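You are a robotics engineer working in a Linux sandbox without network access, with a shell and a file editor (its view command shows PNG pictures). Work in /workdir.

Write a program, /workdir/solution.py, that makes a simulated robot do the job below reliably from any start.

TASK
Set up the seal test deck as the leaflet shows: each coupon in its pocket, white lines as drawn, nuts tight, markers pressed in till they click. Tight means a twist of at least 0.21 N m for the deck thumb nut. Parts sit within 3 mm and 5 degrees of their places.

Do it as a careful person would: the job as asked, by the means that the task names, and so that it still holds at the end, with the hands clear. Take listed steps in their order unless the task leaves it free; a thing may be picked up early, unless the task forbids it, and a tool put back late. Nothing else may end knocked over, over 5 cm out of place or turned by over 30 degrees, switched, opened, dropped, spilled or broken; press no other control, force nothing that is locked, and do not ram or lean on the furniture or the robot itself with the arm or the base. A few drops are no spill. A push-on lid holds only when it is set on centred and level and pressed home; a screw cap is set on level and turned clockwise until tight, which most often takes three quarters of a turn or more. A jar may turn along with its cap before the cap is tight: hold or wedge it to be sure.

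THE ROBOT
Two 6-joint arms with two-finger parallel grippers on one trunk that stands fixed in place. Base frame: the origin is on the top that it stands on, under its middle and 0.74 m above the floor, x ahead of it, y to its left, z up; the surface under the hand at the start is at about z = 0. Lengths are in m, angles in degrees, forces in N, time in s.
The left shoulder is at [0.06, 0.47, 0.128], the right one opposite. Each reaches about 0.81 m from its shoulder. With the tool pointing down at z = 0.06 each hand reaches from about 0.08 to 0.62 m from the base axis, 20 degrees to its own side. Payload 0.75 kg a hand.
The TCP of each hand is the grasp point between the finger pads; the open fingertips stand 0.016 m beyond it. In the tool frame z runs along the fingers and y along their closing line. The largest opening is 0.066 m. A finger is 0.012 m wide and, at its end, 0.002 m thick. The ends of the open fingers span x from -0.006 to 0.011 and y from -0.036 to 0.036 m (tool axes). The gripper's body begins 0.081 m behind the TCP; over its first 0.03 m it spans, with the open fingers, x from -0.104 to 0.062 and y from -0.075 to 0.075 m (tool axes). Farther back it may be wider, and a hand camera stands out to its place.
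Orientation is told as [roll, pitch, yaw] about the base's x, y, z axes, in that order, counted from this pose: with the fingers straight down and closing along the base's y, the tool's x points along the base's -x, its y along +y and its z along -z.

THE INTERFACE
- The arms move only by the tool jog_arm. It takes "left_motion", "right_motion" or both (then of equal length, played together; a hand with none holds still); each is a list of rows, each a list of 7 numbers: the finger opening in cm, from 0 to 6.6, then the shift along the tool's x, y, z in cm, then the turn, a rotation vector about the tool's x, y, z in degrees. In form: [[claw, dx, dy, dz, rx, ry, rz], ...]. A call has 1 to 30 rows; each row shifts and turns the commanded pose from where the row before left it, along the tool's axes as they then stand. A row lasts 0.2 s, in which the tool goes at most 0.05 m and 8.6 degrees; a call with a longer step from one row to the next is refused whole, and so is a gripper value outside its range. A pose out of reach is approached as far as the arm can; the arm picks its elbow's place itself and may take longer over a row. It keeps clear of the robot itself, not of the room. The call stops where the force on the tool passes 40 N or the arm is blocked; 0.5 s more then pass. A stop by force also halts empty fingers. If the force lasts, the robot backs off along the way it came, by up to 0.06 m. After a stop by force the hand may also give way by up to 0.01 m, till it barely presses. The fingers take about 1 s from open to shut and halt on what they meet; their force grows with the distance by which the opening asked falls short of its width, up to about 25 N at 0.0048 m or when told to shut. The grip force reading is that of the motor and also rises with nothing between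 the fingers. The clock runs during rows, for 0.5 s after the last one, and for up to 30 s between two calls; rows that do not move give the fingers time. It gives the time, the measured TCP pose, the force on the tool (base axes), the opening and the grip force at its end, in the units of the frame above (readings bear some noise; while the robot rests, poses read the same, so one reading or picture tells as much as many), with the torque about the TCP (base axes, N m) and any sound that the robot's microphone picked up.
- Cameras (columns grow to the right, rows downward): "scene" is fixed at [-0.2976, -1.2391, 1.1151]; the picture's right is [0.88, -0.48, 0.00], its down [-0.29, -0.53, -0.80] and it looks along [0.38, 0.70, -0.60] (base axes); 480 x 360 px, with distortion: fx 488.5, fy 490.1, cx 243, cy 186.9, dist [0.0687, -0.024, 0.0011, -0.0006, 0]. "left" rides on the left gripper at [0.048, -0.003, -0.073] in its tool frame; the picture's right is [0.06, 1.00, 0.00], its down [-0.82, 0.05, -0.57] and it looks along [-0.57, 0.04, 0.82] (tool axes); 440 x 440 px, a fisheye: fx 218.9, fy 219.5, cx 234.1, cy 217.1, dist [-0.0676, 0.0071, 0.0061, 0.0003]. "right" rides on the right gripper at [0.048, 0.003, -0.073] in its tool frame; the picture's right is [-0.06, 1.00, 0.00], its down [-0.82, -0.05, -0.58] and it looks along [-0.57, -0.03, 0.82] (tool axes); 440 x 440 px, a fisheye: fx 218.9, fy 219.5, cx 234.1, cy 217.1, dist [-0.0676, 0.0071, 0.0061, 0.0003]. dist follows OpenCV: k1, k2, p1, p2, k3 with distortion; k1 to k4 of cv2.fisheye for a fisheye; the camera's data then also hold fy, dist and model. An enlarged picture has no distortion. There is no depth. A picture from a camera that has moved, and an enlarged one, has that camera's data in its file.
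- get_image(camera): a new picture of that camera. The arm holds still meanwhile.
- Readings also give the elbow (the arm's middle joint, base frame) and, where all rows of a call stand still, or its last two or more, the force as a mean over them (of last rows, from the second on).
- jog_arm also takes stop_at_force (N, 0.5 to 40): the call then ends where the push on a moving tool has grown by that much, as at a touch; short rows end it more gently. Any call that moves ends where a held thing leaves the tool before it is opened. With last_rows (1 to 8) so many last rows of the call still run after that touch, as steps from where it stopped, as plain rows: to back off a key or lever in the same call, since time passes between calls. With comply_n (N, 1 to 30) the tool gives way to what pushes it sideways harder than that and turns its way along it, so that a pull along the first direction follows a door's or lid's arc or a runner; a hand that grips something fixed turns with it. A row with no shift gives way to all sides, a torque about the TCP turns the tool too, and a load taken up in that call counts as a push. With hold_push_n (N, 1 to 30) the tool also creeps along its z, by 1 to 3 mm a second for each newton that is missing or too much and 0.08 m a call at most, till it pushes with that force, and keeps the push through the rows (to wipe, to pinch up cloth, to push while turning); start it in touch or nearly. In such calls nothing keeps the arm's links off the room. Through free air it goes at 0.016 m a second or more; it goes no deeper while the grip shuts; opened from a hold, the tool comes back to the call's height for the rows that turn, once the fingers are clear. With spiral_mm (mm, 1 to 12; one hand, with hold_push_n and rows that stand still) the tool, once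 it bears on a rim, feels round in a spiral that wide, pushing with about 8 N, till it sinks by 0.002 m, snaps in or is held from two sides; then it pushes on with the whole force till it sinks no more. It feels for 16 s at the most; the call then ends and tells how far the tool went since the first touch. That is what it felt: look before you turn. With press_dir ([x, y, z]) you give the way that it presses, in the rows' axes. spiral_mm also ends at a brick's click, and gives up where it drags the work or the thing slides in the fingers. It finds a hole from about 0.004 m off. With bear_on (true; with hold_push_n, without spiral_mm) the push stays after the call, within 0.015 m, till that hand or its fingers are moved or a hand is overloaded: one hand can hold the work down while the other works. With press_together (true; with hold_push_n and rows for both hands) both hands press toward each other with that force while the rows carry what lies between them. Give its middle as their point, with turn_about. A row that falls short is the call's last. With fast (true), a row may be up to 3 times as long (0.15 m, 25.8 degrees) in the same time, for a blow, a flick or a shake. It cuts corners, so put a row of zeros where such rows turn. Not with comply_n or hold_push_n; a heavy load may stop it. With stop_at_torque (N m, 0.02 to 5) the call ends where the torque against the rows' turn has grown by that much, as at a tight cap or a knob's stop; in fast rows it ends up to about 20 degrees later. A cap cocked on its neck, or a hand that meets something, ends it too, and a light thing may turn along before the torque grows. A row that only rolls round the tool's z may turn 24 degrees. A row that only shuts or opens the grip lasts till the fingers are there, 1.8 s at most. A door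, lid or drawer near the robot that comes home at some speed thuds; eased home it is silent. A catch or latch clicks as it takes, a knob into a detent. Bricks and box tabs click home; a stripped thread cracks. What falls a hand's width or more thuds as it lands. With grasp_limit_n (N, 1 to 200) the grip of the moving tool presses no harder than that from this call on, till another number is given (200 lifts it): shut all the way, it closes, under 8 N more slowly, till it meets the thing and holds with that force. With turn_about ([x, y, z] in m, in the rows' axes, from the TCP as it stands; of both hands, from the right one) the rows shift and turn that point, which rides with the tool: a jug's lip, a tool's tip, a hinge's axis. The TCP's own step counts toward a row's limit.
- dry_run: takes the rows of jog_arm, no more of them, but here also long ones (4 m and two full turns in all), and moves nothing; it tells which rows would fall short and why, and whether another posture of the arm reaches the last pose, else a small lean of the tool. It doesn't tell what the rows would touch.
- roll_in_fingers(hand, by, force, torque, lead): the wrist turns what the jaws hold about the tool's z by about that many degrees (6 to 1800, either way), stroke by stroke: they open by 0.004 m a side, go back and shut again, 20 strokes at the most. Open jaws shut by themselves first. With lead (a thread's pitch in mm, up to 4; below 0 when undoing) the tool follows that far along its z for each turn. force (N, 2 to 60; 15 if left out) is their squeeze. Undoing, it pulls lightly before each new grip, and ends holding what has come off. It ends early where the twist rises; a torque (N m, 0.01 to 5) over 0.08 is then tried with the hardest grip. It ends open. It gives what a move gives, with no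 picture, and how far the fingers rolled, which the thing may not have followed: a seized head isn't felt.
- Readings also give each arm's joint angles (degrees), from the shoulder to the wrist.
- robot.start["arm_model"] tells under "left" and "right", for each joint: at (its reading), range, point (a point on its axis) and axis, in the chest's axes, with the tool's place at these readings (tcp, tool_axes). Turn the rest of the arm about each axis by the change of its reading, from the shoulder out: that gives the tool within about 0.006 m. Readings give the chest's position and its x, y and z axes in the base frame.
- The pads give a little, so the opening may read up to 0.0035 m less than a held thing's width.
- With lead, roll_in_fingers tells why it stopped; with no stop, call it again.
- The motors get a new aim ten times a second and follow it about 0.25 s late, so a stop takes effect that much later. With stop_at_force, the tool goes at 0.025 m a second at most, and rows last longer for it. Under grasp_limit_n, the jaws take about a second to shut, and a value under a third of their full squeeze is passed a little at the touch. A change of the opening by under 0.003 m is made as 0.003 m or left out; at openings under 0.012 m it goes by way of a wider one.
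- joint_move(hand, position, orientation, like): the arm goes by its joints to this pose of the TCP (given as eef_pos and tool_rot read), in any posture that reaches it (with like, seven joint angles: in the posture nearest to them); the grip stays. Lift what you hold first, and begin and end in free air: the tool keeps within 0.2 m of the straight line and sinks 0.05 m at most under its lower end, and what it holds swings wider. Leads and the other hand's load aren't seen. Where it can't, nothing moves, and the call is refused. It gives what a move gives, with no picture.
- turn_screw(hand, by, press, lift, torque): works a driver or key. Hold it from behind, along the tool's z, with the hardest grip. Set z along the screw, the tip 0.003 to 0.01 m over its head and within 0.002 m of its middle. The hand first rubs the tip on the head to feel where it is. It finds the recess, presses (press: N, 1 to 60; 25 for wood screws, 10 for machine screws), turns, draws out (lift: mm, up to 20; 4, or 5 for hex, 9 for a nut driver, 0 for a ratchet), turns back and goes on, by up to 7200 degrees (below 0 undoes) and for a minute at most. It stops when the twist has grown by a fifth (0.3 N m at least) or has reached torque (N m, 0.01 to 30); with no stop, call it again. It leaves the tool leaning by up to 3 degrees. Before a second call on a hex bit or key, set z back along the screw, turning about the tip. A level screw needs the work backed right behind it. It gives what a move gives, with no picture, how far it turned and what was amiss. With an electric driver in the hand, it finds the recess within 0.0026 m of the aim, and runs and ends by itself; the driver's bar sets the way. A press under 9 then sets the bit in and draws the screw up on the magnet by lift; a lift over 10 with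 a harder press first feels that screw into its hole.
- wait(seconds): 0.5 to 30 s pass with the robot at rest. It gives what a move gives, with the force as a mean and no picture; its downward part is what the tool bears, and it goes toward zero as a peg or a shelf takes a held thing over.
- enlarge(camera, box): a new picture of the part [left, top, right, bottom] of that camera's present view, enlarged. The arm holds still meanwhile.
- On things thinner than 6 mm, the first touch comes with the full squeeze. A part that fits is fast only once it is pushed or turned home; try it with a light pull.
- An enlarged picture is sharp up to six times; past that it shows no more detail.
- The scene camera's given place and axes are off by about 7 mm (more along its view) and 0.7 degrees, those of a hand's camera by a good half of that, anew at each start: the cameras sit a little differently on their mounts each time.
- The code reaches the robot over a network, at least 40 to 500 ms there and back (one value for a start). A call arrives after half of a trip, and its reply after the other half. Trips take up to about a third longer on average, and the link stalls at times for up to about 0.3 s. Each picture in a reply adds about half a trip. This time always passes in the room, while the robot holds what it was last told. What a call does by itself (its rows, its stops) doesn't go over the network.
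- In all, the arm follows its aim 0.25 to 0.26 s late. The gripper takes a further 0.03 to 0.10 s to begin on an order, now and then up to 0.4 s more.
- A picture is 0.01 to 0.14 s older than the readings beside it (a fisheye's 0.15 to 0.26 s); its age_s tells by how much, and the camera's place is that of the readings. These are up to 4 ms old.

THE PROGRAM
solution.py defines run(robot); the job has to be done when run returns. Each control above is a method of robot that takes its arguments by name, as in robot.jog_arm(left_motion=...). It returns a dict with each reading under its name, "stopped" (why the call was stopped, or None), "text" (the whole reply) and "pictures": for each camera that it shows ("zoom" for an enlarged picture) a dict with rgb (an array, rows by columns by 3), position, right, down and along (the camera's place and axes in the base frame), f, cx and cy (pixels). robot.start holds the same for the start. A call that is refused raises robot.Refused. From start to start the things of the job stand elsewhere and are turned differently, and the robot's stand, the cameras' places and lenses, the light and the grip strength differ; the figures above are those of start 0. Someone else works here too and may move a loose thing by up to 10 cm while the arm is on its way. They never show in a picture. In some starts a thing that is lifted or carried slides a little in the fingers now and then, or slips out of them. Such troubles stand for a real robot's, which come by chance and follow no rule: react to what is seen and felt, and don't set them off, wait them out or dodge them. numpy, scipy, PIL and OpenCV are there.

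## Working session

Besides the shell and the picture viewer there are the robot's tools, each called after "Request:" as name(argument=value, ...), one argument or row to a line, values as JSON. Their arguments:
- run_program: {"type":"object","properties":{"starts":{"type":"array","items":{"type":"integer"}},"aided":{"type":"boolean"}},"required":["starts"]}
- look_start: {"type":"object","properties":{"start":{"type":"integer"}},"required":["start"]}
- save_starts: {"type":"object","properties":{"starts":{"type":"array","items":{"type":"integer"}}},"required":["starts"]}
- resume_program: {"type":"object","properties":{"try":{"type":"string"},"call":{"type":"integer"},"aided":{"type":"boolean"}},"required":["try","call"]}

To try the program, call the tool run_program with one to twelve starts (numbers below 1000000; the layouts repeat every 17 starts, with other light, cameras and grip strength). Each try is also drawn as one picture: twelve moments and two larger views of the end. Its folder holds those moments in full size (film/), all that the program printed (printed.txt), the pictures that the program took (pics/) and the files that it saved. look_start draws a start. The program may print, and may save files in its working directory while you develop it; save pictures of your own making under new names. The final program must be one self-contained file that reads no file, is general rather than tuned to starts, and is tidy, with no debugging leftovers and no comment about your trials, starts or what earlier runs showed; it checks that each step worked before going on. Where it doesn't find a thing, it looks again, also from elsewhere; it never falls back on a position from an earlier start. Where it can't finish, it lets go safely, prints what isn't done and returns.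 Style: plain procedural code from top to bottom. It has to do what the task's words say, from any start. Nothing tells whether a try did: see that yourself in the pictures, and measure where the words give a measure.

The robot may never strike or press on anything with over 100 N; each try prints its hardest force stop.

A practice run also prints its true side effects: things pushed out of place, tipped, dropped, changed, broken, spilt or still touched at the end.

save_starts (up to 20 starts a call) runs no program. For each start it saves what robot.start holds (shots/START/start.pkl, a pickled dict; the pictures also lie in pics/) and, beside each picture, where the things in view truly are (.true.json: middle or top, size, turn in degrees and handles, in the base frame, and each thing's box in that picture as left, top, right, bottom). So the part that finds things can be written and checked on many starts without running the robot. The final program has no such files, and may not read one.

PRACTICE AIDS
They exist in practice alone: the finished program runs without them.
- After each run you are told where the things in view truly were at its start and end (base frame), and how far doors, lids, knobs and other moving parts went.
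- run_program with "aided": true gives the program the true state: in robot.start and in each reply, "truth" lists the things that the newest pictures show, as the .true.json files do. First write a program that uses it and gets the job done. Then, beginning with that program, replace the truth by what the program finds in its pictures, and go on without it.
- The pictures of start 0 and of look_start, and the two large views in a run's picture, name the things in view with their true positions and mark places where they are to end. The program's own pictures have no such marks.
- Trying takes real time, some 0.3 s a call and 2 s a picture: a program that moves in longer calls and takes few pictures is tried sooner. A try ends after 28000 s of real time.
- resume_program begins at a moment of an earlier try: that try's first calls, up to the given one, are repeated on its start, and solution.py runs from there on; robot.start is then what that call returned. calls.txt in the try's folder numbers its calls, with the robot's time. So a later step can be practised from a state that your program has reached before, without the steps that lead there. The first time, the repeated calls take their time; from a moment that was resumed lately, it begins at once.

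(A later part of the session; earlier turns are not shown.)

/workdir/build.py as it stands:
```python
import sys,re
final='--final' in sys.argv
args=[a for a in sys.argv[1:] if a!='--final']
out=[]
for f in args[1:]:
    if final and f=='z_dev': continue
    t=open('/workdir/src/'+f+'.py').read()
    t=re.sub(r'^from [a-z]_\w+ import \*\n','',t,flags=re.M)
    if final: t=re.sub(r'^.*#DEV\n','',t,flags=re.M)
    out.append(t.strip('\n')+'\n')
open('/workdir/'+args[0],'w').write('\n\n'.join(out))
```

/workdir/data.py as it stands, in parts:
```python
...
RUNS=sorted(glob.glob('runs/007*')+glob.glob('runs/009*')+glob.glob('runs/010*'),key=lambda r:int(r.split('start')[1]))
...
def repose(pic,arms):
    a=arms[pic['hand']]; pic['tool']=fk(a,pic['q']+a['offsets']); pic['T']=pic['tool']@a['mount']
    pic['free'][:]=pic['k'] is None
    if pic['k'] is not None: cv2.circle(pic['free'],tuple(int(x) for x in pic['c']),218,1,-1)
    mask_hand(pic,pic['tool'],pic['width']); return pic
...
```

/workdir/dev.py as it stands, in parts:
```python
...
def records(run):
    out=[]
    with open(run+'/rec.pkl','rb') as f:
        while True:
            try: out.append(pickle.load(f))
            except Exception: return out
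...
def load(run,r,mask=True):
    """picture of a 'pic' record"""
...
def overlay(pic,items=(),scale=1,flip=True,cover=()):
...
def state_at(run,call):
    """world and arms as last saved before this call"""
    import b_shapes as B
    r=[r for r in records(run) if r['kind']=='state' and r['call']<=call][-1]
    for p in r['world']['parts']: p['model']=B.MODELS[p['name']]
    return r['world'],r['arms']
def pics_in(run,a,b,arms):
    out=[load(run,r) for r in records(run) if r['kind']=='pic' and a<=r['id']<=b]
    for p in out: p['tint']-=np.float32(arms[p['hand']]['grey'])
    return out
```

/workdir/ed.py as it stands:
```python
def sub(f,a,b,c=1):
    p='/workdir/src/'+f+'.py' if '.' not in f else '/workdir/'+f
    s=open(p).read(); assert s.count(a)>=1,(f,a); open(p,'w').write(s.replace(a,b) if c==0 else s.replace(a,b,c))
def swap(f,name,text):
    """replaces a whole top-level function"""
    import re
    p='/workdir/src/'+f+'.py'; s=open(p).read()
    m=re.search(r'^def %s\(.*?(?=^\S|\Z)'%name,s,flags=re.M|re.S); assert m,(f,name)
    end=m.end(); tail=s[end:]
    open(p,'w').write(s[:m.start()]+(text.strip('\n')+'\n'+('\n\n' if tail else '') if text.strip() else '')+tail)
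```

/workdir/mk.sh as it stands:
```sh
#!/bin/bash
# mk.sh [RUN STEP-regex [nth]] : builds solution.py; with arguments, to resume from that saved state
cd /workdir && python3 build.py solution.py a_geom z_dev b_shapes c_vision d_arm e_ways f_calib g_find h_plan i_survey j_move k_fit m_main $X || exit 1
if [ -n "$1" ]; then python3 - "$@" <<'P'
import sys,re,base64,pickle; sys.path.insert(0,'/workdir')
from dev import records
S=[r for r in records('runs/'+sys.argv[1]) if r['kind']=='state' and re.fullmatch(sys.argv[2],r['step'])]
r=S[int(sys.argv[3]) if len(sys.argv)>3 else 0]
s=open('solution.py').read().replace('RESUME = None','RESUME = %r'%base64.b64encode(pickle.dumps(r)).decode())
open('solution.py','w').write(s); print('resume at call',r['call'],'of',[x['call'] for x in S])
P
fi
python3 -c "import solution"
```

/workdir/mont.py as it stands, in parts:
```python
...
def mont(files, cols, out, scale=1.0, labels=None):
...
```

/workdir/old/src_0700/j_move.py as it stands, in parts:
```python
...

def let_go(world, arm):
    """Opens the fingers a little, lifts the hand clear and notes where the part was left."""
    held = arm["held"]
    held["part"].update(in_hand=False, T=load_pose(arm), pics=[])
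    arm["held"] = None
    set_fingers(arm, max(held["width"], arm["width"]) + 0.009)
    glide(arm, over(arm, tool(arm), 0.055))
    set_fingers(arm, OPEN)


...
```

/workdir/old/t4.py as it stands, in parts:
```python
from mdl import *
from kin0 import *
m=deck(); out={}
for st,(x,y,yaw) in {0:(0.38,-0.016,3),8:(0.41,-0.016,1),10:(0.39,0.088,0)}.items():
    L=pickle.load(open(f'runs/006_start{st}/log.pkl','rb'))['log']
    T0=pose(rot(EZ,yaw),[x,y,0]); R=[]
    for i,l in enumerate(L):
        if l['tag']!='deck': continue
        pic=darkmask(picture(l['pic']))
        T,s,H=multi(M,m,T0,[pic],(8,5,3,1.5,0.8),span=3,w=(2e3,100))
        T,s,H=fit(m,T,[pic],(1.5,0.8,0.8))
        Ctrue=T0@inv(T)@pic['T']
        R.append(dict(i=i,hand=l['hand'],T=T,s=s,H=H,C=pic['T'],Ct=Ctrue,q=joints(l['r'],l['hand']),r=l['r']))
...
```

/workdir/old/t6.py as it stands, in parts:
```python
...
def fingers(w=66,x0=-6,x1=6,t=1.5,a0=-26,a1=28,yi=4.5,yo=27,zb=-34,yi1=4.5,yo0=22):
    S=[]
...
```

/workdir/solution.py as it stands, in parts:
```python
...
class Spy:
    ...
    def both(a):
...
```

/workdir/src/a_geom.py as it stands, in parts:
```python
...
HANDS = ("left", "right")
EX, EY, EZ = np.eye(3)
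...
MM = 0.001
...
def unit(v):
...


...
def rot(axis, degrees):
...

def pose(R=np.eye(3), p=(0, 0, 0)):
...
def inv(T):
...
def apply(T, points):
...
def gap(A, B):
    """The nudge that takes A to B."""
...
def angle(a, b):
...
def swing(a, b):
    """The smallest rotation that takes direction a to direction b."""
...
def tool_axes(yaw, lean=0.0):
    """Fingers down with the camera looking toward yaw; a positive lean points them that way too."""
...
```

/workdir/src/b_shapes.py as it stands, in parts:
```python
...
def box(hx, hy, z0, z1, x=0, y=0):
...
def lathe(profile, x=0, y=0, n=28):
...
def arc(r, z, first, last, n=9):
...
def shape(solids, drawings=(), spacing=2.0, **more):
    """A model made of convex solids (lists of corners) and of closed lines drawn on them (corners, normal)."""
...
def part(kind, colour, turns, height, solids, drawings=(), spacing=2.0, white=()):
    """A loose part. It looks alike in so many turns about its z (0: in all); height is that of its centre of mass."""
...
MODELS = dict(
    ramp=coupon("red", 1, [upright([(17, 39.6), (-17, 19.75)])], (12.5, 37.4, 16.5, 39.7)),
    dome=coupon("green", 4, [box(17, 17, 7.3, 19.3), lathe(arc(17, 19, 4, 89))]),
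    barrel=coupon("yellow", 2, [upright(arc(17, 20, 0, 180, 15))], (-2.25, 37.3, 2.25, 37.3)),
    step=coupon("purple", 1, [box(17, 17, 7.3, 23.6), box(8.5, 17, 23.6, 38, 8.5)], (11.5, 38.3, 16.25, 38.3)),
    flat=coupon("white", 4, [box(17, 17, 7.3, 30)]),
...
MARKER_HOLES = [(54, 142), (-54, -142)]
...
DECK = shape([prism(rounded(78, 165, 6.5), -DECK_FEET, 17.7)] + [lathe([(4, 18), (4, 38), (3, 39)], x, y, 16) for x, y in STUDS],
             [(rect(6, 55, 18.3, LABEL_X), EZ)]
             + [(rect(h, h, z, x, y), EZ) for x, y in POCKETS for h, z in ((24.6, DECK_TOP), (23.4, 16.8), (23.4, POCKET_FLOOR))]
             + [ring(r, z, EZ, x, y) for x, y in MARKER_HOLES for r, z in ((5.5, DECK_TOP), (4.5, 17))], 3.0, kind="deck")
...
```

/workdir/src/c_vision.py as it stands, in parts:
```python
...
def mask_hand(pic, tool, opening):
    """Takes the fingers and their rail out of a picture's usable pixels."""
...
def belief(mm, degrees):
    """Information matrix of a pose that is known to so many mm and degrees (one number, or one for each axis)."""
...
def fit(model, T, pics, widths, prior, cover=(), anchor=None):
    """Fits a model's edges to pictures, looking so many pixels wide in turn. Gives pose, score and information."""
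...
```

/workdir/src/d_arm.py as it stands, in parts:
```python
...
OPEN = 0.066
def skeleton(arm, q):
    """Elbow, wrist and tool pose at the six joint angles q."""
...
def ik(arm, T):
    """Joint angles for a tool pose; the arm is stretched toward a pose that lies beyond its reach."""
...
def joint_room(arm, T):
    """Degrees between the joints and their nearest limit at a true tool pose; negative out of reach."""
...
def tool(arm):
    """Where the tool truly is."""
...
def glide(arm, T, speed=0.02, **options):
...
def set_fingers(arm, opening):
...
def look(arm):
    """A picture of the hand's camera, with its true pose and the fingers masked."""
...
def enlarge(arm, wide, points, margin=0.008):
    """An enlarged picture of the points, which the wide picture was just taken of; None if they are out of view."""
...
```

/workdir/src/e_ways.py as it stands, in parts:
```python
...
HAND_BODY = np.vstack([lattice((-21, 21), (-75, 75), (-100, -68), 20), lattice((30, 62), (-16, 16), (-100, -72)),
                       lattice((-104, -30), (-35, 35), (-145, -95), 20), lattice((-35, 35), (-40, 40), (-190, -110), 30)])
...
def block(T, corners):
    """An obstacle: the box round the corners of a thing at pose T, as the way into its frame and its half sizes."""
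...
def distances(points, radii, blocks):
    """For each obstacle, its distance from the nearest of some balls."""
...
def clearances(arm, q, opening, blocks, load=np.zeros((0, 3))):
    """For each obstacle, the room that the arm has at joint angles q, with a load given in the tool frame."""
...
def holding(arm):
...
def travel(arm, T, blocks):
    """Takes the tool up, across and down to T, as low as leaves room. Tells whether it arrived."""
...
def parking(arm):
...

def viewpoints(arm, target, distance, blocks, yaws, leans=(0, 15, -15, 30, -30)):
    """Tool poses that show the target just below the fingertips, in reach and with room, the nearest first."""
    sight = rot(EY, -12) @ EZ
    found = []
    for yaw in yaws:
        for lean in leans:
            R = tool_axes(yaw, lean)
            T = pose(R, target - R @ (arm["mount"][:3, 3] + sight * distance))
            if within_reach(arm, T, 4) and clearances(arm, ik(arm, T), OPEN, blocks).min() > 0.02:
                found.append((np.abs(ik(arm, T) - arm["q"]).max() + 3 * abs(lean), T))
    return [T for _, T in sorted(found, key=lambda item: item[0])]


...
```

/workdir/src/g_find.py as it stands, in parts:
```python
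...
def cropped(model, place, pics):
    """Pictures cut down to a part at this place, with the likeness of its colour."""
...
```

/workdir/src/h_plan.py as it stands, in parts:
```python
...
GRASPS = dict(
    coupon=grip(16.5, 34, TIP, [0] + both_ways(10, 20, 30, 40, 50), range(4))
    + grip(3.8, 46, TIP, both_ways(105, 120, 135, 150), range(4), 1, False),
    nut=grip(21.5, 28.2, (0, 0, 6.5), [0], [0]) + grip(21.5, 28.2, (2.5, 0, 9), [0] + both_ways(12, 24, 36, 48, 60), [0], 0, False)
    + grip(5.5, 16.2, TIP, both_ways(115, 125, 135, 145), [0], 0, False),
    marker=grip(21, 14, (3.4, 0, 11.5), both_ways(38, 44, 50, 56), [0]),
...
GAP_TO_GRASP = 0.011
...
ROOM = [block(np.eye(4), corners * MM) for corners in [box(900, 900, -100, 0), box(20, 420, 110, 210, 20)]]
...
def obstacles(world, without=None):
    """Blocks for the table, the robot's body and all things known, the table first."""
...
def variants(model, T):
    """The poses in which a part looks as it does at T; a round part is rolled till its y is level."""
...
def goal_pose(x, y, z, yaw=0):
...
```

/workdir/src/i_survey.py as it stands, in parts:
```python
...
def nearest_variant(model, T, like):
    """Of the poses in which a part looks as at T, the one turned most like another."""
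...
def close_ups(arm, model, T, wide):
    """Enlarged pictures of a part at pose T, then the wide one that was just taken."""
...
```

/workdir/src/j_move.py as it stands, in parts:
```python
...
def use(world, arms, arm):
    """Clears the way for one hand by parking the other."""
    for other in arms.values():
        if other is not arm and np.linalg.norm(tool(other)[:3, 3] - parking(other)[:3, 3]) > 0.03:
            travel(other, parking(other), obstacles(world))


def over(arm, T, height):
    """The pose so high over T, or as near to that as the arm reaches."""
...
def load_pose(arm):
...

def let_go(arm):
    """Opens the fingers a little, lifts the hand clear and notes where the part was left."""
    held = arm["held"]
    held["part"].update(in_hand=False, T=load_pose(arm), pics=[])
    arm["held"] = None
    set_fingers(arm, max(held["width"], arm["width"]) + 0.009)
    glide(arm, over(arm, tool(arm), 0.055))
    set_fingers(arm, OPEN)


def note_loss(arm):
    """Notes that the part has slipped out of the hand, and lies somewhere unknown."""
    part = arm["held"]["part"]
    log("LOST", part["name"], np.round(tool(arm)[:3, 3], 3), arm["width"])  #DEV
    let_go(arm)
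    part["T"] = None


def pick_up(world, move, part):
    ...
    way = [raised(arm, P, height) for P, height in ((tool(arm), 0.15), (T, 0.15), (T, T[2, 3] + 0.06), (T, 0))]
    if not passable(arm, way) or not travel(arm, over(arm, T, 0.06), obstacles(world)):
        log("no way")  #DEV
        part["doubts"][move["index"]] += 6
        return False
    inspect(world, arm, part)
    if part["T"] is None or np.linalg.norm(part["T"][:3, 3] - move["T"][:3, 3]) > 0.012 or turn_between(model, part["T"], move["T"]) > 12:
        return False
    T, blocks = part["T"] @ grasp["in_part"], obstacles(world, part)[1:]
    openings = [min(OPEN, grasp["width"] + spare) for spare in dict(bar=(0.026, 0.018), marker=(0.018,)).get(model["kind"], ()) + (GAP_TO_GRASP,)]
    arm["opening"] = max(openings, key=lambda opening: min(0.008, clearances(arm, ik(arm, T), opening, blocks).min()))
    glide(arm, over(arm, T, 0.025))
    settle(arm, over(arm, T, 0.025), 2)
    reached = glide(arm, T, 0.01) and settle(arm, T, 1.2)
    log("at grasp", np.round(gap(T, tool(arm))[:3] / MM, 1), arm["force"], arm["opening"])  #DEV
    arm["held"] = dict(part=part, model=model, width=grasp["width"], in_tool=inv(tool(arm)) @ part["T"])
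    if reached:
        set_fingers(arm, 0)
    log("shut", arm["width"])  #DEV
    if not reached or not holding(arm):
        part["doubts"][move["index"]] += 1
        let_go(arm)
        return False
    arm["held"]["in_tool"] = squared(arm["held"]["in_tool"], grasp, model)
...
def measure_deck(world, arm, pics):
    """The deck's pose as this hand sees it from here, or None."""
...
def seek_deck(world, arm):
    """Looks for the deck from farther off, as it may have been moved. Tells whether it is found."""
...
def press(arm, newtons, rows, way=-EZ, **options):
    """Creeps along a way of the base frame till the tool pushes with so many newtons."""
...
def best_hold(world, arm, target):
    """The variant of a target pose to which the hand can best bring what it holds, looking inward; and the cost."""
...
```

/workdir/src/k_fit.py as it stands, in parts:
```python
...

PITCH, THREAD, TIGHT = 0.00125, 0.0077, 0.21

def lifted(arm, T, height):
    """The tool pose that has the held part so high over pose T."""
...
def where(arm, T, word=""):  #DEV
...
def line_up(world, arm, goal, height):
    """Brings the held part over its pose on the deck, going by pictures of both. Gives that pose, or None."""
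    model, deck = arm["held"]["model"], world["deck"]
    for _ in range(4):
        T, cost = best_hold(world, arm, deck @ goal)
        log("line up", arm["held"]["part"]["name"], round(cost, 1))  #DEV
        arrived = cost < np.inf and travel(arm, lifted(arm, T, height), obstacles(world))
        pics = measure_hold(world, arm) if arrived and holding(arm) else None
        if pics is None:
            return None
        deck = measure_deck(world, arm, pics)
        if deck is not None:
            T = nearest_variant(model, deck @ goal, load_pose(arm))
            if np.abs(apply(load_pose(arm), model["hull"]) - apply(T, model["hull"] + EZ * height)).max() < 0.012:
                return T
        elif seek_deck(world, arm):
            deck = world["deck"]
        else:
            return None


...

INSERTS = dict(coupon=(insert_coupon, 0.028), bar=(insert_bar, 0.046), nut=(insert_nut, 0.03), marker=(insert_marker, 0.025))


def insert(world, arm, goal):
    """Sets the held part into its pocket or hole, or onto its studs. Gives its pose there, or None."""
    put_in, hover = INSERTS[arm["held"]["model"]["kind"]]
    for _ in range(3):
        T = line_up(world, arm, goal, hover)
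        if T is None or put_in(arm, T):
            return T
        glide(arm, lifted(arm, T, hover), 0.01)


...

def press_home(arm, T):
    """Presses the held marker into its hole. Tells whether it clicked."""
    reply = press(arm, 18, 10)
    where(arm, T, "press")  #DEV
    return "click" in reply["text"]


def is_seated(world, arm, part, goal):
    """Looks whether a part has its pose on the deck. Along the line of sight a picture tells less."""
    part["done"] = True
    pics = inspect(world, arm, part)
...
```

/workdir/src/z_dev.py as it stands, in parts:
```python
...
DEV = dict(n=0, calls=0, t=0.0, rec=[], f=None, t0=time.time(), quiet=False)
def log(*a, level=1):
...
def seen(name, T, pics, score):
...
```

View /workdir/v/a.png

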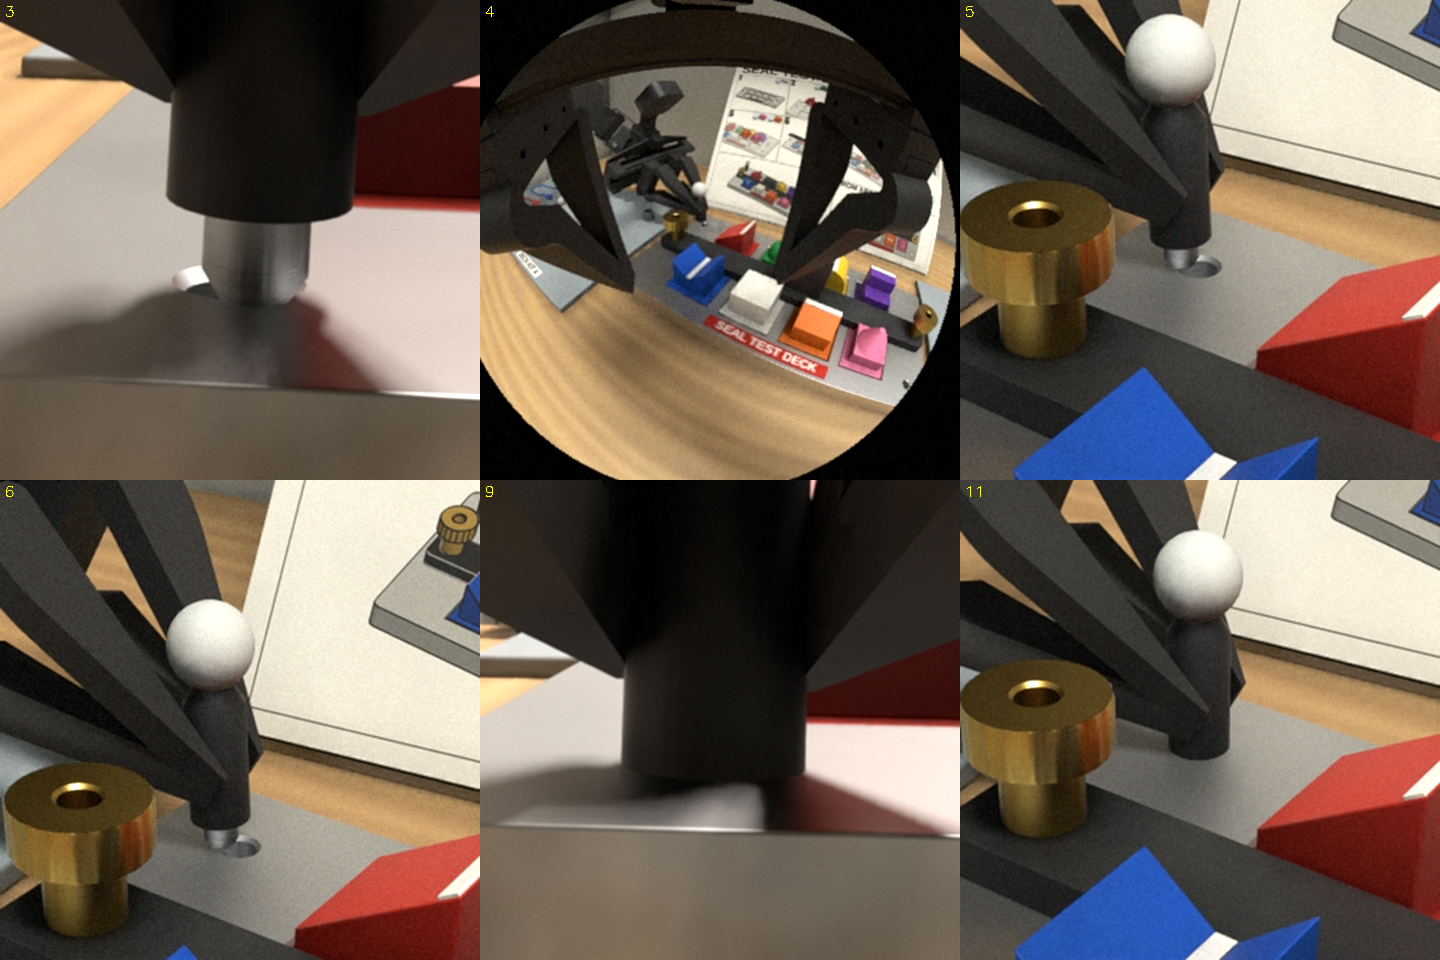

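```bash
cd /workdir && grep -n "viewpoints\|within_reach" src/*.py | grep -v "^src/x_"; python3 - <<'P'
from ed import *
swap('e_ways','within_reach','')
swap('e_ways','viewpoints','''
def arm_blocks(arm):
    """Obstacles for an arm as it stands: its hand's body, its links and its fingers."""
    elbow, wrist, T = skeleton(arm, arm["q"] + arm["offsets"])
    links = [block(pose(swing(EZ, b - a), a), box(45, 45, -45, 350) * MM) for a, b in ((arm["shoulder"], elbow), (elbow, wrist))]
    return [block(T, HAND_BODY)] + links + [block(T, box(30, 45, -68, 16) * MM)]


def side_pose(arm, other, target, blocks):
    """The pose from which the other hand best sees a target across this hand's line of sight, or None."""
    own, found = unit(target - (tool(arm) @ arm["mount"])[:3, 3]), []
    blocks = np.array(blocks + arm_blocks(arm))
    for yaw in range(0, 360, 15):
        for lean, distance in ((0, 0.17), (15, 0.17), (0, 0.22), (15, 0.22), (15, 0.27)):
            R = tool_axes(yaw, lean)
            sight = R @ rot(EY, -40) @ EZ
            T = pose(R, target - sight * distance - R @ other["mount"][:3, 3])
            if joint_room(other, T) > 6 and clearances(other, ik(other, T), OPEN, blocks).min() > 0.02:
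                clear = distances(target - np.outer(np.arange(0.015, distance, 0.005), sight), 0, blocks[:-1]).min()
                found.append((abs(sight @ own) + distance - 100 * min(clear, 0.008), T))
    return min(found, key=lambda item: item[0])[1] if found else None
''')
swap('j_move','let_go','''
def roomy_opening(arm, T, held, blocks):
    """The opening round a part that leaves the fingers the most room, on both their sides."""
    spares = dict(bar=(0.026, 0.018), marker=(0.018, 0.014), nut=(0.015,)).get(held["model"]["kind"], ()) + (GAP_TO_GRASP,)
    openings = [min(OPEN, held["width"] + spare) for spare in spares]
    return max(openings, key=lambda opening: min(0.008, clearances(arm, ik(arm, T), opening, blocks[1:]).min()))


def let_go(world, arm):
    """Opens the fingers a little, lifts the hand clear and notes where the part was left."""
    held = arm["held"]
    opening = roomy_opening(arm, tool(arm), held, obstacles(world, held["part"]))
    held["part"].update(in_hand=False, T=load_pose(arm), pics=[])
    arm["held"] = None
    set_fingers(arm, max(opening, arm["width"] + 0.009))
    glide(arm, over(arm, tool(arm), 0.055))
    set_fingers(arm, OPEN)
''')
sub('j_move','let_go(arm)','let_go(world, arm)',0)
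sub('j_move','note_loss(arm)','note_loss(world, arm)',0)
sub('m_main','let_go(arm)','let_go(world, arm)',0)
sub('m_main','note_loss(arm)','note_loss(world, arm)',0)
sub('j_move','''    T, blocks = part["T"] @ grasp["in_part"], obstacles(world, part)[1:]
    openings = [min(OPEN, grasp["width"] + spare) for spare in dict(bar=(0.026, 0.018), marker=(0.018,)).get(model["kind"], ()) + (GAP_TO_GRASP,)]
    arm["opening"] = max(openings, key=lambda opening: min(0.008, clearances(arm, ik(arm, T), opening, blocks).min()))
''','''    T, held = part["T"] @ grasp["in_part"], dict(part=part, model=model, width=grasp["width"])
    arm["opening"] = roomy_opening(arm, T, held, obstacles(world, part))
''')
sub('j_move','arm["held"] = dict(part=part, model=model, width=grasp["width"], in_tool=inv(tool(arm)) @ part["T"])','arm["held"] = dict(held, in_tool=inv(tool(arm)) @ part["T"])')
swap('j_move','measure_hold','''
def measure_hold(arm, pics=None):
    """Measures how the held part sits in the hand, in which it may have slid. Gives the pictures, or None."""
    held = arm["held"]
    if pics is None:
        wide = look(arm)
        pics = close_ups(arm, held["model"], load_pose(arm), wide)
    model, T, hand = held["model"], load_pose(arm), tool(arm)
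    axes = np.kron(np.eye(2), hand[:3, :3])
    prior = axes @ belief((3, 0.3, 3), (0.5, 5, 0.5)) @ axes.T
    crops = cropped(model, apply(T, model["middle"]), pics)
    slides = [pose(rot(EY, turn), np.multiply(shift, MM)) for turn, shift in
              [(0, (0, 0, 0)), (0, (0, 0, 6)), (0, (0, 0, -5)), (0, (5, 0, 0)), (0, (-5, 0, 0)), (12, (0, 0, 0)), (-12, (0, 0, 0))]]
    fits = [fit(model, hand @ slide @ held["in_tool"], crops, (5, 3, 2, 1.5), prior, anchor=T)[:2] for slide in slides]
    T, score = max([(fits[0][0], fits[0][1] + 0.04)] + fits[1:], key=lambda item: item[1])
    seen("held " + held["part"]["name"], T, pics, score)  #DEV
    change = gap(held["in_tool"], inv(hand) @ T)  #DEV
    log("hold", round(score, 2), np.round(change[:3] / MM, 1), np.round(np.degrees(change[3:]), 1), "w", arm["width"], [round(s, 2) for _, s in fits])  #DEV
    if score > 0.3:
        held["in_tool"] = inv(hand) @ T
        return pics
''')
sub('j_move','measure_hold(world, arm)','measure_hold(arm)',0)
swap('k_fit','line_up','''
def side_pictures(world, arm, other, deck, hole):
    """Pictures of the held part over its hole from the other hand, placed by the deck's pose as this hand sees it."""
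    T = side_pose(arm, other, hole + EZ * 0.004, obstacles(world))
    if T is None or not travel(other, T, obstacles(world) + arm_blocks(arm)):
        return []
    wide = look(other)
    pics = [pic for pic in [enlarge(other, wide, np.vstack([apply(load_pose(arm), arm["held"]["model"]["hull"]), hole])), wide] if pic is not None]
    for pic in pics:
        mask_hand(pic, tool(arm), arm["width"])
    from_there = measure_deck(world, other, pics)
    return [] if from_there is None else [dict(pic, T=deck @ inv(from_there) @ pic["T"]) for pic in pics]


def line_up(world, arms, arm, goal, height):
    """Brings the held part over its pose on the deck, going by pictures of both. Gives that pose, or None."""
    model, deck = arm["held"]["model"], world["deck"]
    for _ in range(4):
        T, cost = best_hold(world, arm, deck @ goal)
        log("line up", arm["held"]["part"]["name"], round(cost, 1))  #DEV
        arrived = cost < np.inf and travel(arm, lifted(arm, T, height), obstacles(world))
        pics = measure_hold(arm) if arrived and holding(arm) else None
        if pics is None:
            return None
        deck = measure_deck(world, arm, pics)
        if deck is None:
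            use(world, arms, arm)
            if not seek_deck(world, arm):
                return None
            deck = world["deck"]
            continue
        if model["kind"] == "marker":
            other = arms[HANDS[arm["hand"] == "left"]]
            measure_hold(arm, pics + side_pictures(world, arm, other, deck, apply(deck @ goal, EZ * PIN)))
        T = nearest_variant(model, deck @ goal, load_pose(arm))
        if np.abs(apply(load_pose(arm), model["hull"]) - apply(T, model["hull"] + EZ * height)).max() < 0.012:
            return T
        use(world, arms, arm)
''')
sub('k_fit','PITCH, THREAD, TIGHT = 0.00125, 0.0077, 0.21','PITCH, THREAD, TIGHT, PIN = 0.00125, 0.0077, 0.21, 0.007')
sub('k_fit','def insert(world, arm, goal):','def insert(world, arms, arm, goal):')
sub('k_fit','T = line_up(world, arm, goal, hover)','T = line_up(world, arms, arm, goal, hover)')
sub('m_main','insert(world, arm, goal)','insert(world, arms, arm, goal)')
sub('k_fit','marker=(insert_marker, 0.025)','marker=(insert_marker, 0.02)')
swap('k_fit','press_home','''
def press_home(arm, T):
    """Presses the held marker into its hole, harder and harder. Tells whether it clicked."""
    for newtons in (12, 20, 28):
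        text = press(arm, newtons, 10)["text"]
        where(arm, T, "press %d" % newtons)  #DEV
        if "snap" in text or "click" in text:
            return True
    return False
''')
sub('j_move','''            travel(other, parking(other), obstacles(world))''','''            travel(other, parking(other), obstacles(world) + ([] if arm is None else arm_blocks(arm)))''')
P
./mk.sh 017_start36 "marker"
```

```text
src/e_ways.py:74:def viewpoints(arm, target, distance, blocks, yaws, leans=(0, 15, -15, 30, -30)):
src/e_ways.py:82:            if within_reach(arm, T, 4) and clearances(arm, ik(arm, T), OPEN, blocks).min() > 0.02:
src/e_ways.py:87:def within_reach(arm, T, margin=0):
resume at call 642 of [642]
```

Request:
resume_program(
  try="017_start36",
  call=642,
  aided=true,
)

```text
start 36: the program ran to its end; ended at 1408 s after 97 calls; force stops 0; side effects: none; picture: runs/019_start36/film.png
truly, at the start (base frame, m): deck plate middle [0.375, -0.013, 0.021], turned -94.0 degrees; ramp coupon middle [0.489, 0.375, 0.028], turned 64.0 degrees; dome coupon middle [0.38, -0.334, 0.026], turned -90.0 degrees; barrel coupon middle [0.36, 0.289, 0.027], turned -90.0 degrees; step coupon middle [0.449, -0.336, 0.027], turned 19.0 degrees; groove coupon middle [0.205, -0.236, 0.018], turned -170.0 degrees; flat coupon middle [0.343, 0.4, 0.023], turned 164.0 degrees; ridge coupon middle [0.299, -0.273, 0.027], turned -43.0 degrees; cone coupon middle [0.528, 0.268, 0.023], turned -101.0 degrees; clamp bar middle [0.37, -0.409, 0.043], turned 0.0 degrees; deck thumb nut middle [0.207, 0.157, 0.014], turned -123.0 degrees; tracking marker middle [0.266, 0.259, 0.016], turned 43.0 degrees; deck thumb nut middle [0.139, 0.184, 0.014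], turned -23.0 degrees; tracking marker middle [0.414, 0.445, 0.008], turned 112.0 degrees; deck leaflet middle [0.622, -0.028, 0.133], turned -88.0 degrees; coupon board middle [0.37, 0.299, 0.011], turned -90.0 degrees
truly, at the end (base frame, m): deck plate middle [0.375, -0.013, 0.021], turned -94.0 degrees; ramp coupon middle [0.416, 0.071, 0.032], turned -94.0 degrees; dome coupon middle [0.411, 0.013, 0.03], turned -94.0 degrees; barrel coupon middle [0.407, -0.044, 0.031], turned -95.0 degrees; step coupon middle [0.403, -0.102, 0.031], turned -4.0 degrees; groove coupon middle [0.348, 0.076, 0.03], turned 86.0 degrees; flat coupon middle [0.344, 0.018, 0.027], turned 86.0 degrees; ridge coupon middle [0.34, -0.039, 0.031], turned -4.0 degrees; cone coupon middle [0.335, -0.097, 0.031], turned 176.0 degrees; clamp bar middle [0.375, -0.012, 0.047], turned -94.0 degrees; deck thumb nut middle [0.386, 0.128, 0.043], turned -158.0 degrees; tracking marker middle [0.44, 0.124, 0.042], turned 77.0 degrees; deck thumb nut middle [0.364, -0.155, 0.043], turned 73.0 degrees; tracking marker middle [0.414, 0.445, 0.008], turned 112.0 degrees; yellow hose plug middle [0.282, 0.492, 0.015], turned -178.0 degrees; red hose plug middle [0.316, 0.492, 0.015], turned 0.0 degrees
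Not done: marker
```

```bash
cd /workdir && W=250 ./lg 019_start36 0 9999 | tail -50
```

```text
[642 0s p0] === marker left final 5.9 lean 30 grasp 6
[647 1213s p2] inspect marker 0.78 ([0.1, -0.2, 2.2], 'turned 0.3 tilt 86.6')
[655 1227s p2] at grasp [-0.8 -0.5 1.6] [-1.8 -1.2 19.4] 0.025
[656 1229s p2] shut 0.0127
[657 1231s p2] line up marker 1.9
[660 1237s p4] hold 0.48 [-0.2 0.1 -1.5] [ 0.2 3.1 -0.3] w 0.0126 [(0.44), (0.34), (0.46), (0.26), (0.46), (0.26), (0.44)]
[660 1237s p4] deck 0.58 [-0.5 1.1 1.1] [ 0.2 -0.3 0.4]
[663 1242s p6] deck 0.59 [ 0.5 0.2 -0.1] [0.3 0.1 0.1]
[663 1242s p6] hold 0.36 [ 0.6 -0. -1.8] [-0.2 -0.5 0.3] w 0.0126 [(0.32), (0.21), (0.3), (0.22), (0.11), (0.3), (0.32)]
[664 1246s p6] at over [ 0.6 0.6 10.8] [ 0.2 -0.3 -0.1] [ 0.5 -0.4 1.6] 0.0126
[665 1248s p6] at down [ 1. -1.2 4.6] [-0.5 0.1 0.1] [-0.5 -1. 4.1] 0.0126
[666 1250s p6] > jog_arm ['heard: snap']
[666 1250s p6] at press 12 [ 1. -3. -0.8] [-1.3 -0. -0. ] [-4.4 3.1 10.9] 0.0126
[671 1257s p8] inspect marker 0.76 ([-0.5, -6.0, 0.1], 'turned 7.1 tilt 8.2')
[671 1257s p8] deck 0.6 [-0.1 1.7 0.4] [ 0.9 -0.7 0.7]
[671 1257s p8] seated? marker [ 1.5 -5.1 -2.4] along 5.5 across 1.8 turn 9.1
[705 1333s p24] find marker [([441.0, 451.0, 8.0], 86, (0.82)), ([498.0, -494.0, 2.0], 2, (0.34))]
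[739 1408s p40] find marker [([442.0, 451.0, 8.0], 88, (0.82)), ([475.0, 679.0, 12.0], 75, (0.31))]
[739 1408s p40] wall 988.0435883998871
```

```bash
cd /workdir && cat > /workdir/q1.py <<'P'
from dev import *
from k_fit import *
R=records('runs/019_start36')
for r in R:
    if r['kind']=='seen' and 'marker' in r['name']:
        print(r['call'],r['name'],np.round(apply(r['T'],EZ*0.029)*1000,1),round(angle(r['T'][:3,2],EZ),1),round(r['score'],2))
    if r['kind']=='truth' and r['call']<672: print('  truth',r['call'],[(t['centre'],t['tilt']) for t in r['truth'] if 'marker' in t['name'] or 'plate' in t['name']])
w,A=state_at('runs/019_start36',740)
p=[p for p in w['parts'] if p['name']=='marker' and not p['done']][0]
print(p['T'])
blocks=np.array(obstacles(w,p)); m=p['model']
for h in HANDS:
  for g in GRASPS['marker']:
    T=variants(m,p['T'])[0]@g['in_part']
    best=[]
    for P in variants(m,p['T']):
        T=P@g['in_part']
        lean, cant = angle(T[:3, 2], -EZ), abs(90 - angle(T[:3, 1], EZ))
        if lean<58 and cant<27:
            sp=clearances(A[h],ik(A[h],T),0.025,blocks)
            best.append((round(lean),round(cant),round(joint_room(A[h],T)),round(sp.min()*1000,1),int(sp.argmin())))
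    if h=='left': print(best)
print({k:np.round(T[:3,3],3) for k,T in w['furniture'].items()}, len(ROOM))
P
python3 q1.py; python3 sv.py 019_start36 4,6,8 480
```

```text
  truth 646 [([0.375, -0.013, 0.021], 0), ([0.266, 0.259, 0.016], 87), ([0.414, 0.445, 0.008], 87)]
  truth 647 [([0.375, -0.013, 0.021], 0), ([0.266, 0.259, 0.016], 87), ([0.414, 0.445, 0.008], 87)]
647 marker [264.7 258.8  14.5] 86.6 0.78
  truth 659 [([0.375, -0.013, 0.021], 0), ([0.44, 0.126, 0.064], 0), ([0.414, 0.445, 0.008], 87)]
  truth 660 [([0.375, -0.013, 0.021], 0), ([0.44, 0.126, 0.064], 0), ([0.414, 0.445, 0.008], 87)]
660 held marker [437.6 120.7  64.6] 2.8 0.48
  truth 662 [([0.375, -0.013, 0.021], 0), ([0.44, 0.127, 0.063], 0), ([0.414, 0.445, 0.008], 87)]
  truth 663 [([0.375, -0.013, 0.021], 0), ([0.44, 0.127, 0.063], 0), ([0.414, 0.445, 0.008], 87)]
663 held marker [437.5 122.8  65.1] 2.3 0.36
  truth 670 [([0.375, -0.013, 0.021], 0), ([0.44, 0.124, 0.042], 0), ([0.414, 0.445, 0.008], 87)]
  truth 671 [([0.375, -0.013, 0.021], 0), ([0.44, 0.124, 0.042], 0), ([0.414, 0.445, 0.008], 87)]
671 marker [437.1 119.1  42.9] 8.2 0.76
705 marker [414.  442.1   9.8] 85.9 0.82
739 marker [414.2 442.1   9.3] 88.0 0.82
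[[-0.1398 -0.276  -0.9509  0.4418]
 [ 0.5266  0.7925 -0.3075  0.451 ]
 [ 0.8385 -0.5438  0.0346  0.0083]
 [ 0.      0.      0.      1.    ]]
[(52, 15, 15, np.float64(-21.3), 0), (50, 0, 11, np.float64(-12.9), 0), (52, 15, 7, np.float64(-21.3), 0)]
[(50, 0, 12, np.float64(-2.2), 29), (52, 15, -5, np.float64(-3.0), 29), (52, 15, 16, np.float64(-1.6), 29)]
[(46, 15, 19, np.float64(-11.7), 22), (44, 0, 14, np.float64(-7.2), 26), (46, 15, 8, np.float64(-7.2), 22)]
[(44, 0, 13, np.float64(-2.0), 29), (46, 15, -7, np.float64(-2.5), 29), (46, 15, 20, np.float64(-1.6), 29)]
[(40, 15, 22, np.float64(-4.4), 26), (38, 0, 8, np.float64(-2.3), 29), (40, 15, -2, np.float64(-2.8), 29)]
[(38, 0, 8, np.float64(-2.3), 29), (40, 15, -9, np.float64(-2.9), 29), (40, 15, 23, np.float64(-1.5), 29)]
[(35, 15, 23, np.float64(-1.3), 29), (32, 0, 7, np.float64(-2.4), 29), (35, 15, -12, np.float64(-3.0), 29)]
[(32, 0, 7, np.float64(-2.3), 29), (35, 15, -11, np.float64(-2.9), 29), (35, 15, 24, np.float64(-1.4), 29)]
{'tote': array([ 0.356, -0.59 , -0.001]), 'leaflet': array([ 0.621, -0.031,  0.   ]), 'left_board': array([ 0.37 ,  0.297, -0.002]), 'right_board': array([ 0.365, -0.324, -0.002]), 'hose_board': array([ 0.363,  0.564, -0.   ])} 18
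```

View /workdir/v/a.png

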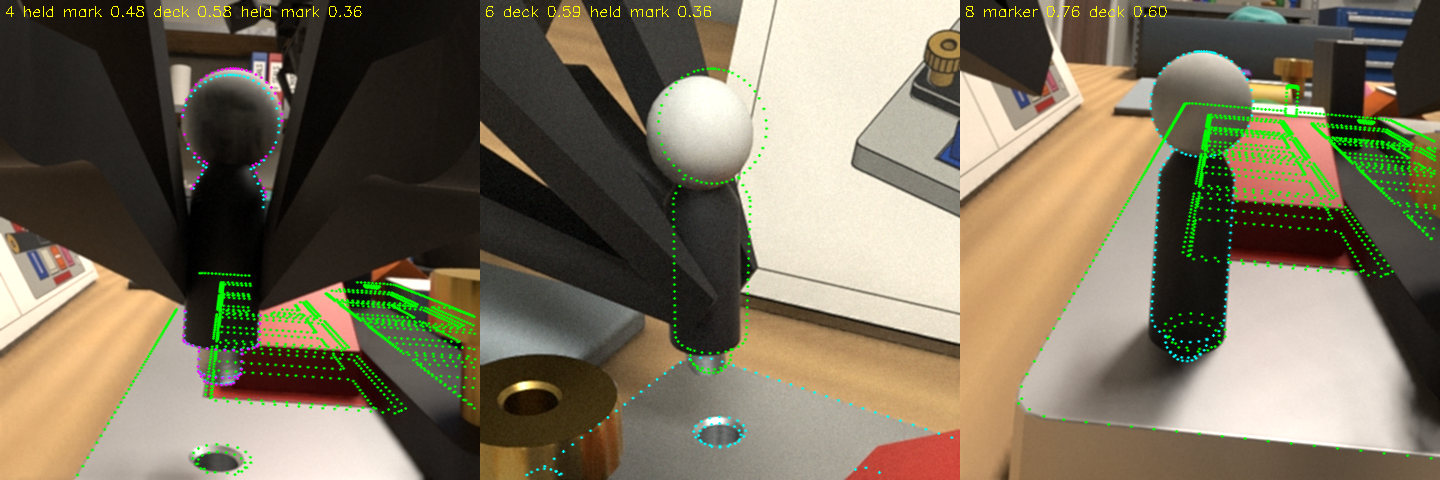

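```bash
cd /workdir && cat > /workdir/q1.py <<'P'
from dev import *
from k_fit import *
ims=[]
for run,ids,call in (('runs/019_start36',(7,8),671),('runs/018_start36',(10,11),657),('runs/018_start36',(7,8),657)):
    w,A=state_at('runs/017_start36',657)
    pics=pics_in(run,ids[0],ids[1],A)
    if len(pics)<2: continue
    cover=[(p['model'],p['T']) for p in w['parts'] if p['done']]
    D=fit(DECK,w['deck'],pics[:1],(6,3,1.5),belief(3,1),cover)[0]
    D,s,_=fit(DECK,D,pics,(3,1.5,1),belief(3,1),cover)
    T=D@goal_pose(*MARKER_HOLES[0],11)
    pic=pics[-1]
    # rectified side view through the axis
    eye=pic['T'][:3,3]; side=unit(np.cross(T[:3,2],T[:3,3]-eye))
    print(run,s,np.round(eye-T[:3,3],3))
    ims.append(overlay(pic,[(MODELS['marker'],T)],720/max(pic['free'].shape)))
mont(ims[:2],2,'v/a.png',1,['a','b'])
P
python3 q1.py
```

```text
runs/019_start36 0.3936750004278989 [0.005 0.092 0.059]
runs/018_start36 0.49729895215882447 [-0.235 -0.131  0.167]
```

View /workdir/v/a.png

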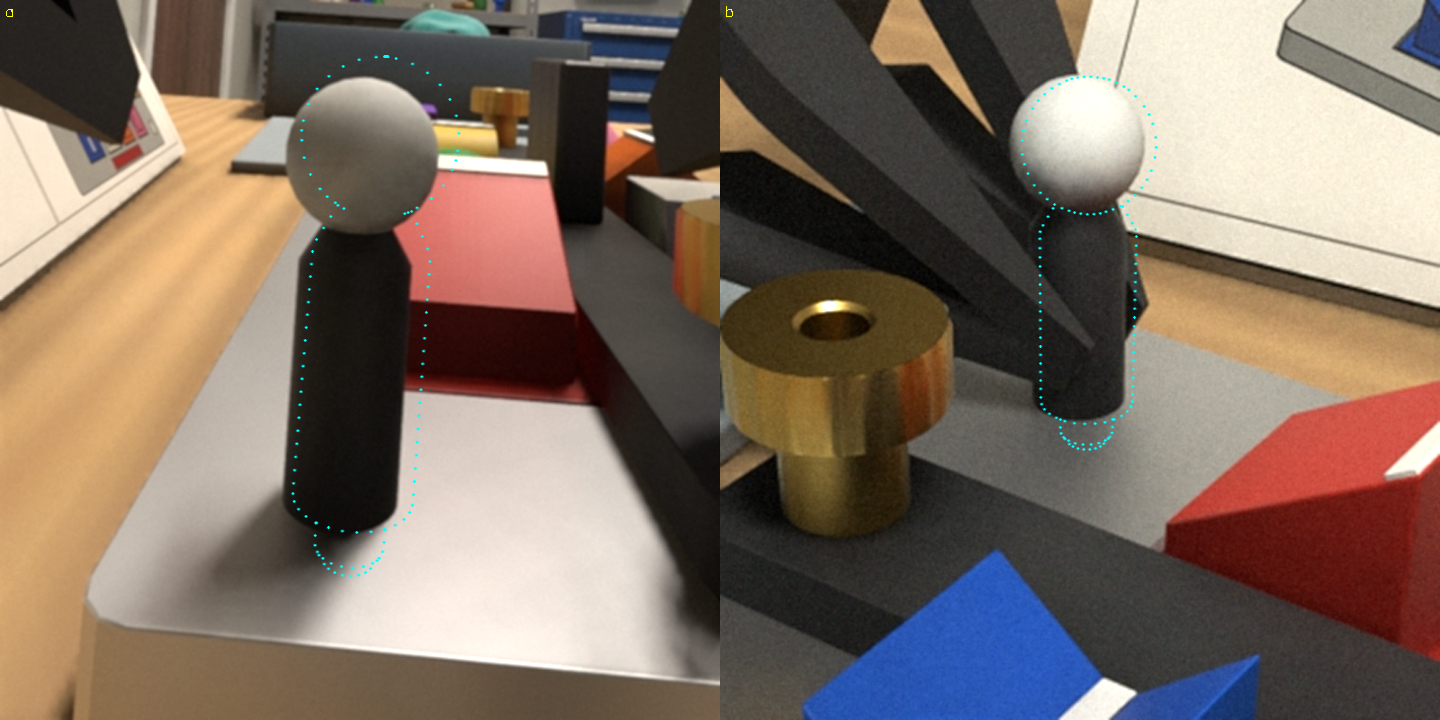

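```bash
cd /workdir && export OMP_NUM_THREADS=1 OPENBLAS_NUM_THREADS=1; cat data.py | head -40; cat t4.py | head -50
```

```text
from dev import *
import f_calib as F
from f_calib import *
RUNS=sorted(glob.glob('runs/007*')+glob.glob('runs/009*')+glob.glob('runs/010*'),key=lambda r:int(r.split('start')[1]))
def short(n): return {'deck thumb nut':'nut','tracking marker':'marker','clamp bar':'bar'}.get(n,n.split()[0])
def fresh_arms(run,Rr):
    class R: start=[r for r in Rr if r['kind']=='start'][0]['start']
    R.start['pictures']={h:{k:np.array(v) for k,v in json.load(open(f'{run}/pics/000_{h}.json')).items()} for h in HANDS}
    return {h:new_arm(R,h) for h in HANDS}
def repose(pic,arms):
    a=arms[pic['hand']]; pic['tool']=fk(a,pic['q']+a['offsets']); pic['T']=pic['tool']@a['mount']
    pic['free'][:]=pic['k'] is None
    if pic['k'] is not None: cv2.circle(pic['free'],tuple(int(x) for x in pic['c']),218,1,-1)
    mask_hand(pic,pic['tool'],pic['width']); return pic
if __name__=='__main__':
  OUT={}
  for run in RUNS:
    Rr=records(run); P=[r for r in Rr if r['kind']=='pic']; arms=fresh_arms(run,Rr)
    pics=[load(run,r) for r in P[:18]]
    for p in pics: repose(p,arms)
    wide=iter([p for p in pics if p['k'] is not None]); zz=iter([p for p in pics if p['k'] is None])
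    F.look=lambda arm: next(wide); F.enlarge=lambda *a: next(zz); F.travel=lambda *a: True
    S={}; orig=solve_errors
    def spy(arms,sights,mounts): S.update(sights=list(sights),mounts=dict(mounts)); return orig(arms,sights,mounts)
    F.solve_errors=spy
    deck=calibrate(arms,[])
    things=[]
    for r in Rr:
        if r['kind']=='truth':
            for t in r['truth']:
                if not any(t['name']==u['name'] and np.linalg.norm(np.subtract(t['centre'],u['centre']))<0.012 for u in things): things.append(t)
    survey=[];close=[]
    for i,r in enumerate(Rr):
        if r['kind']=='mark':
            nx=[]
            for x in Rr[i+1:]:
                if x['kind']=='pic': nx.append(x)
                if x['kind']=='call': break
            if r['what']=='survey': survey.append(nx[0])
            if r['what']=='close': close.append((r['thing'],nx))
"""close looks: from survey estimate (and perturbed) to final pose"""
from data import *
import i_survey as I
from i_survey import *
from t1 import pics_of, D
FO=pickle.load(open('found.pkl','rb')); REF=pickle.load(open('ref.pkl','rb'))
def one(run):
    d=D[run]; SP=pics_of(run); world,out=FO[run]; res=[]; rng=np.random.default_rng(0)
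    for (t,recs),ref in zip(d['close'],REF[run]):
        n=ref[0]; m=MODELS[n]
        if len(recs)<2: continue
        wide=repose(load(run,recs[0],False),d['arms']); z=load(run,recs[1]); z['T']=wide['T']@inv(recs[0]['T'])@recs[1]['T']
        for p in (wide,z): p['tint']-=d['arms'][p['hand']]['grey']
        I.look=lambda arm:wide; I.enlarge=lambda a,w,p,g:(z if n!='bar' or np.ptp(p[:,2])>0.03 else None)
        T0=min([o[1] for o in out if o[0]==n],key=lambda T:np.linalg.norm(T[:3,3]-ref[1][:3,3]))
        if np.linalg.norm(T0[:3,3]-ref[1][:3,3])>0.05: T0=ref[1]
        Ts=[]
        for k in range(3):
            T1=T0 if k==0 else nudged(T0,np.r_[rng.normal(0,0.0025,3),rng.normal(0,0.07 if n!='bar' else 0.02,3)])
            part=dict(name=n,model=m,T=T1,done=False,pics=showing(m,apply(T0,m['middle']),SP,tall_things(world),4)); w=dict(world,parts=[part]+[dict(model=MODELS[o[0]],T=o[1]) for o in out if np.linalg.norm(o[1][:3,3]-T0[:3,3])>0.02])
            inspect(w,None,part); Ts.append((part['T'],part['score']))
        T,s=Ts[0]
        if T is None: res.append((run[-2:],n,0,99,99,99,99,None)); continue
        tilt=angle(T[:3,2],EZ)-t['tilt']; dy=wrap(heading(T[:3,0])-t['yaw'],360/m['turns']) if m['turns'] else 0
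        c=apply(T,m['middle']); sp=max(np.linalg.norm(apply(U,m['middle'])-c)*1000 if U is not None else 99 for U,_ in Ts); sa=max(turn_between(m,T,U) if U is not None else 99 for U,_ in Ts)
        res.append((run[-2:],n,s,tilt,dy,sp,sa,T))
    return res
if __name__=='__main__':
    from multiprocessing import Pool
    cv2.setNumThreads(0)
    with Pool(2) as p: res=sum(p.map(one,RUNS,1),[])
    pickle.dump(res,open('t4.pkl','wb'))
    for n in MODELS:
        a=np.array([r[2:7] for r in res if r[1]==n]); print('%7s score min %.2f med %.2f  tilt rms %.1f yaw rms %.1f spread mm %.1f deg %.1f'%(n,a[:,0].min(),np.median(a[:,0]),*np.sqrt((a[:,1:].clip(-10,10)**2).mean(0))),[(r[0],)+tuple(np.round(r[2:7],1).tolist()) for r in res if r[1]==n and (max(abs(r[3]),abs(r[4]),r[6])>4 or r[5]>2.5)][:5])
```

```bash
cd /workdir && export OMP_NUM_THREADS=1 OPENBLAS_NUM_THREADS=1; cat > q2.py <<'P'
"""marker model parameters from close-ups"""
from data import *
from i_survey import *
from t1 import D
REF=pickle.load(open('ref.pkl','rb'))
S=[]
for run in RUNS:
    d=D[run]
    for (t,recs),ref in zip(d['close'],REF[run]):
        if ref[0]!='marker' or len(recs)<2: continue
        wide=repose(load(run,recs[0],False),d['arms']); z=load(run,recs[1]); z['T']=wide['T']@inv(recs[0]['T'])@recs[1]['T']
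        S.append((z,ref[1],t))
print(len(S))
P0=dict(rb=9.5,zb=48.5,r=7,z0=7,z1=35,rn=3.3,zn=42,rp=4,rt=3,zt=1.5)
def mk(p): return shape([lathe([(p['r'],p['z0']),(p['r'],p['z1']),(p['rn'],p['zn'])],n=48),lathe([(p['rt'],0),(p['rp'],p['zt']),(p['rp'],p['z0'])],n=32),lathe(arc(p['rb'],58-p['rb'],-89,89,25),n=48)],(),1.0,kind='marker')
def ev(p,Ts):
    m=mk(p); out=[fit(m,T,[z],(2,1.5,1),belief(4,4)) for (z,_,_),T in zip(S,Ts)]
    return np.mean([o[1] for o in out]),[o[0] for o in out]
Ts=[fit(MODELS['marker'],T,[z],(5,3,2),belief(4,4))[0] for z,T,_ in S]
best,Ts=ev(P0,Ts); p=dict(P0)
def rep(Ts):
    e=np.array([np.r_[(apply(T,EZ*0.029)-t['centre'])@unit(T[:3,3]-z['T'][:3,3])*1000,angle(T[:3,2],EZ)-t['tilt'],np.linalg.norm(T[:3,3]-z['T'][:3,3])*1000] for (z,_,t),T in zip(S,Ts)])
    print('along,tilt,dist',np.median(e,0),e.std(0))
print(best); rep(Ts)
for step in (0.3,0.15):
  for k in ('rb','r','z0','z1','rn','rp','rt','zt'):
    for s in (1,-1):
        while True:
            q=dict(p); q[k]+=s*step*(3 if k in('z1','zt') else 1); sc,T2=ev(q,Ts)
            if sc>best+0.0005: best,p,Ts=sc,q,T2
            else: break
  print(round(best,3),{k:round(v,2) for k,v in p.items()}); rep(Ts)
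P
time python3 q2.py
```

```text
34
0.6723145285291148
along,tilt,dist [  2.7903   0.5823 206.9064] [2.1555 1.431  6.6517]
0.692 {'rb': 9.5, 'zb': 48.5, 'r': 7, 'z0': 7.0, 'z1': 35, 'rn': 3.3, 'zn': 42, 'rp': 3.7, 'rt': 3, 'zt': 1.5}
along,tilt,dist [  2.7418   0.4886 207.2123] [2.1284 1.4025 6.6098]
0.695 {'rb': 9.5, 'zb': 48.5, 'r': 7, 'z0': 7.15, 'z1': 35, 'rn': 3.3, 'zn': 42, 'rp': 3.7, 'rt': 3, 'zt': 1.5}
along,tilt,dist [  2.5836   0.0121 206.7934] [2.0695 1.4881 6.5792]
real	0m32.699s
user	0m31.695s
sys	0m0.529s
```

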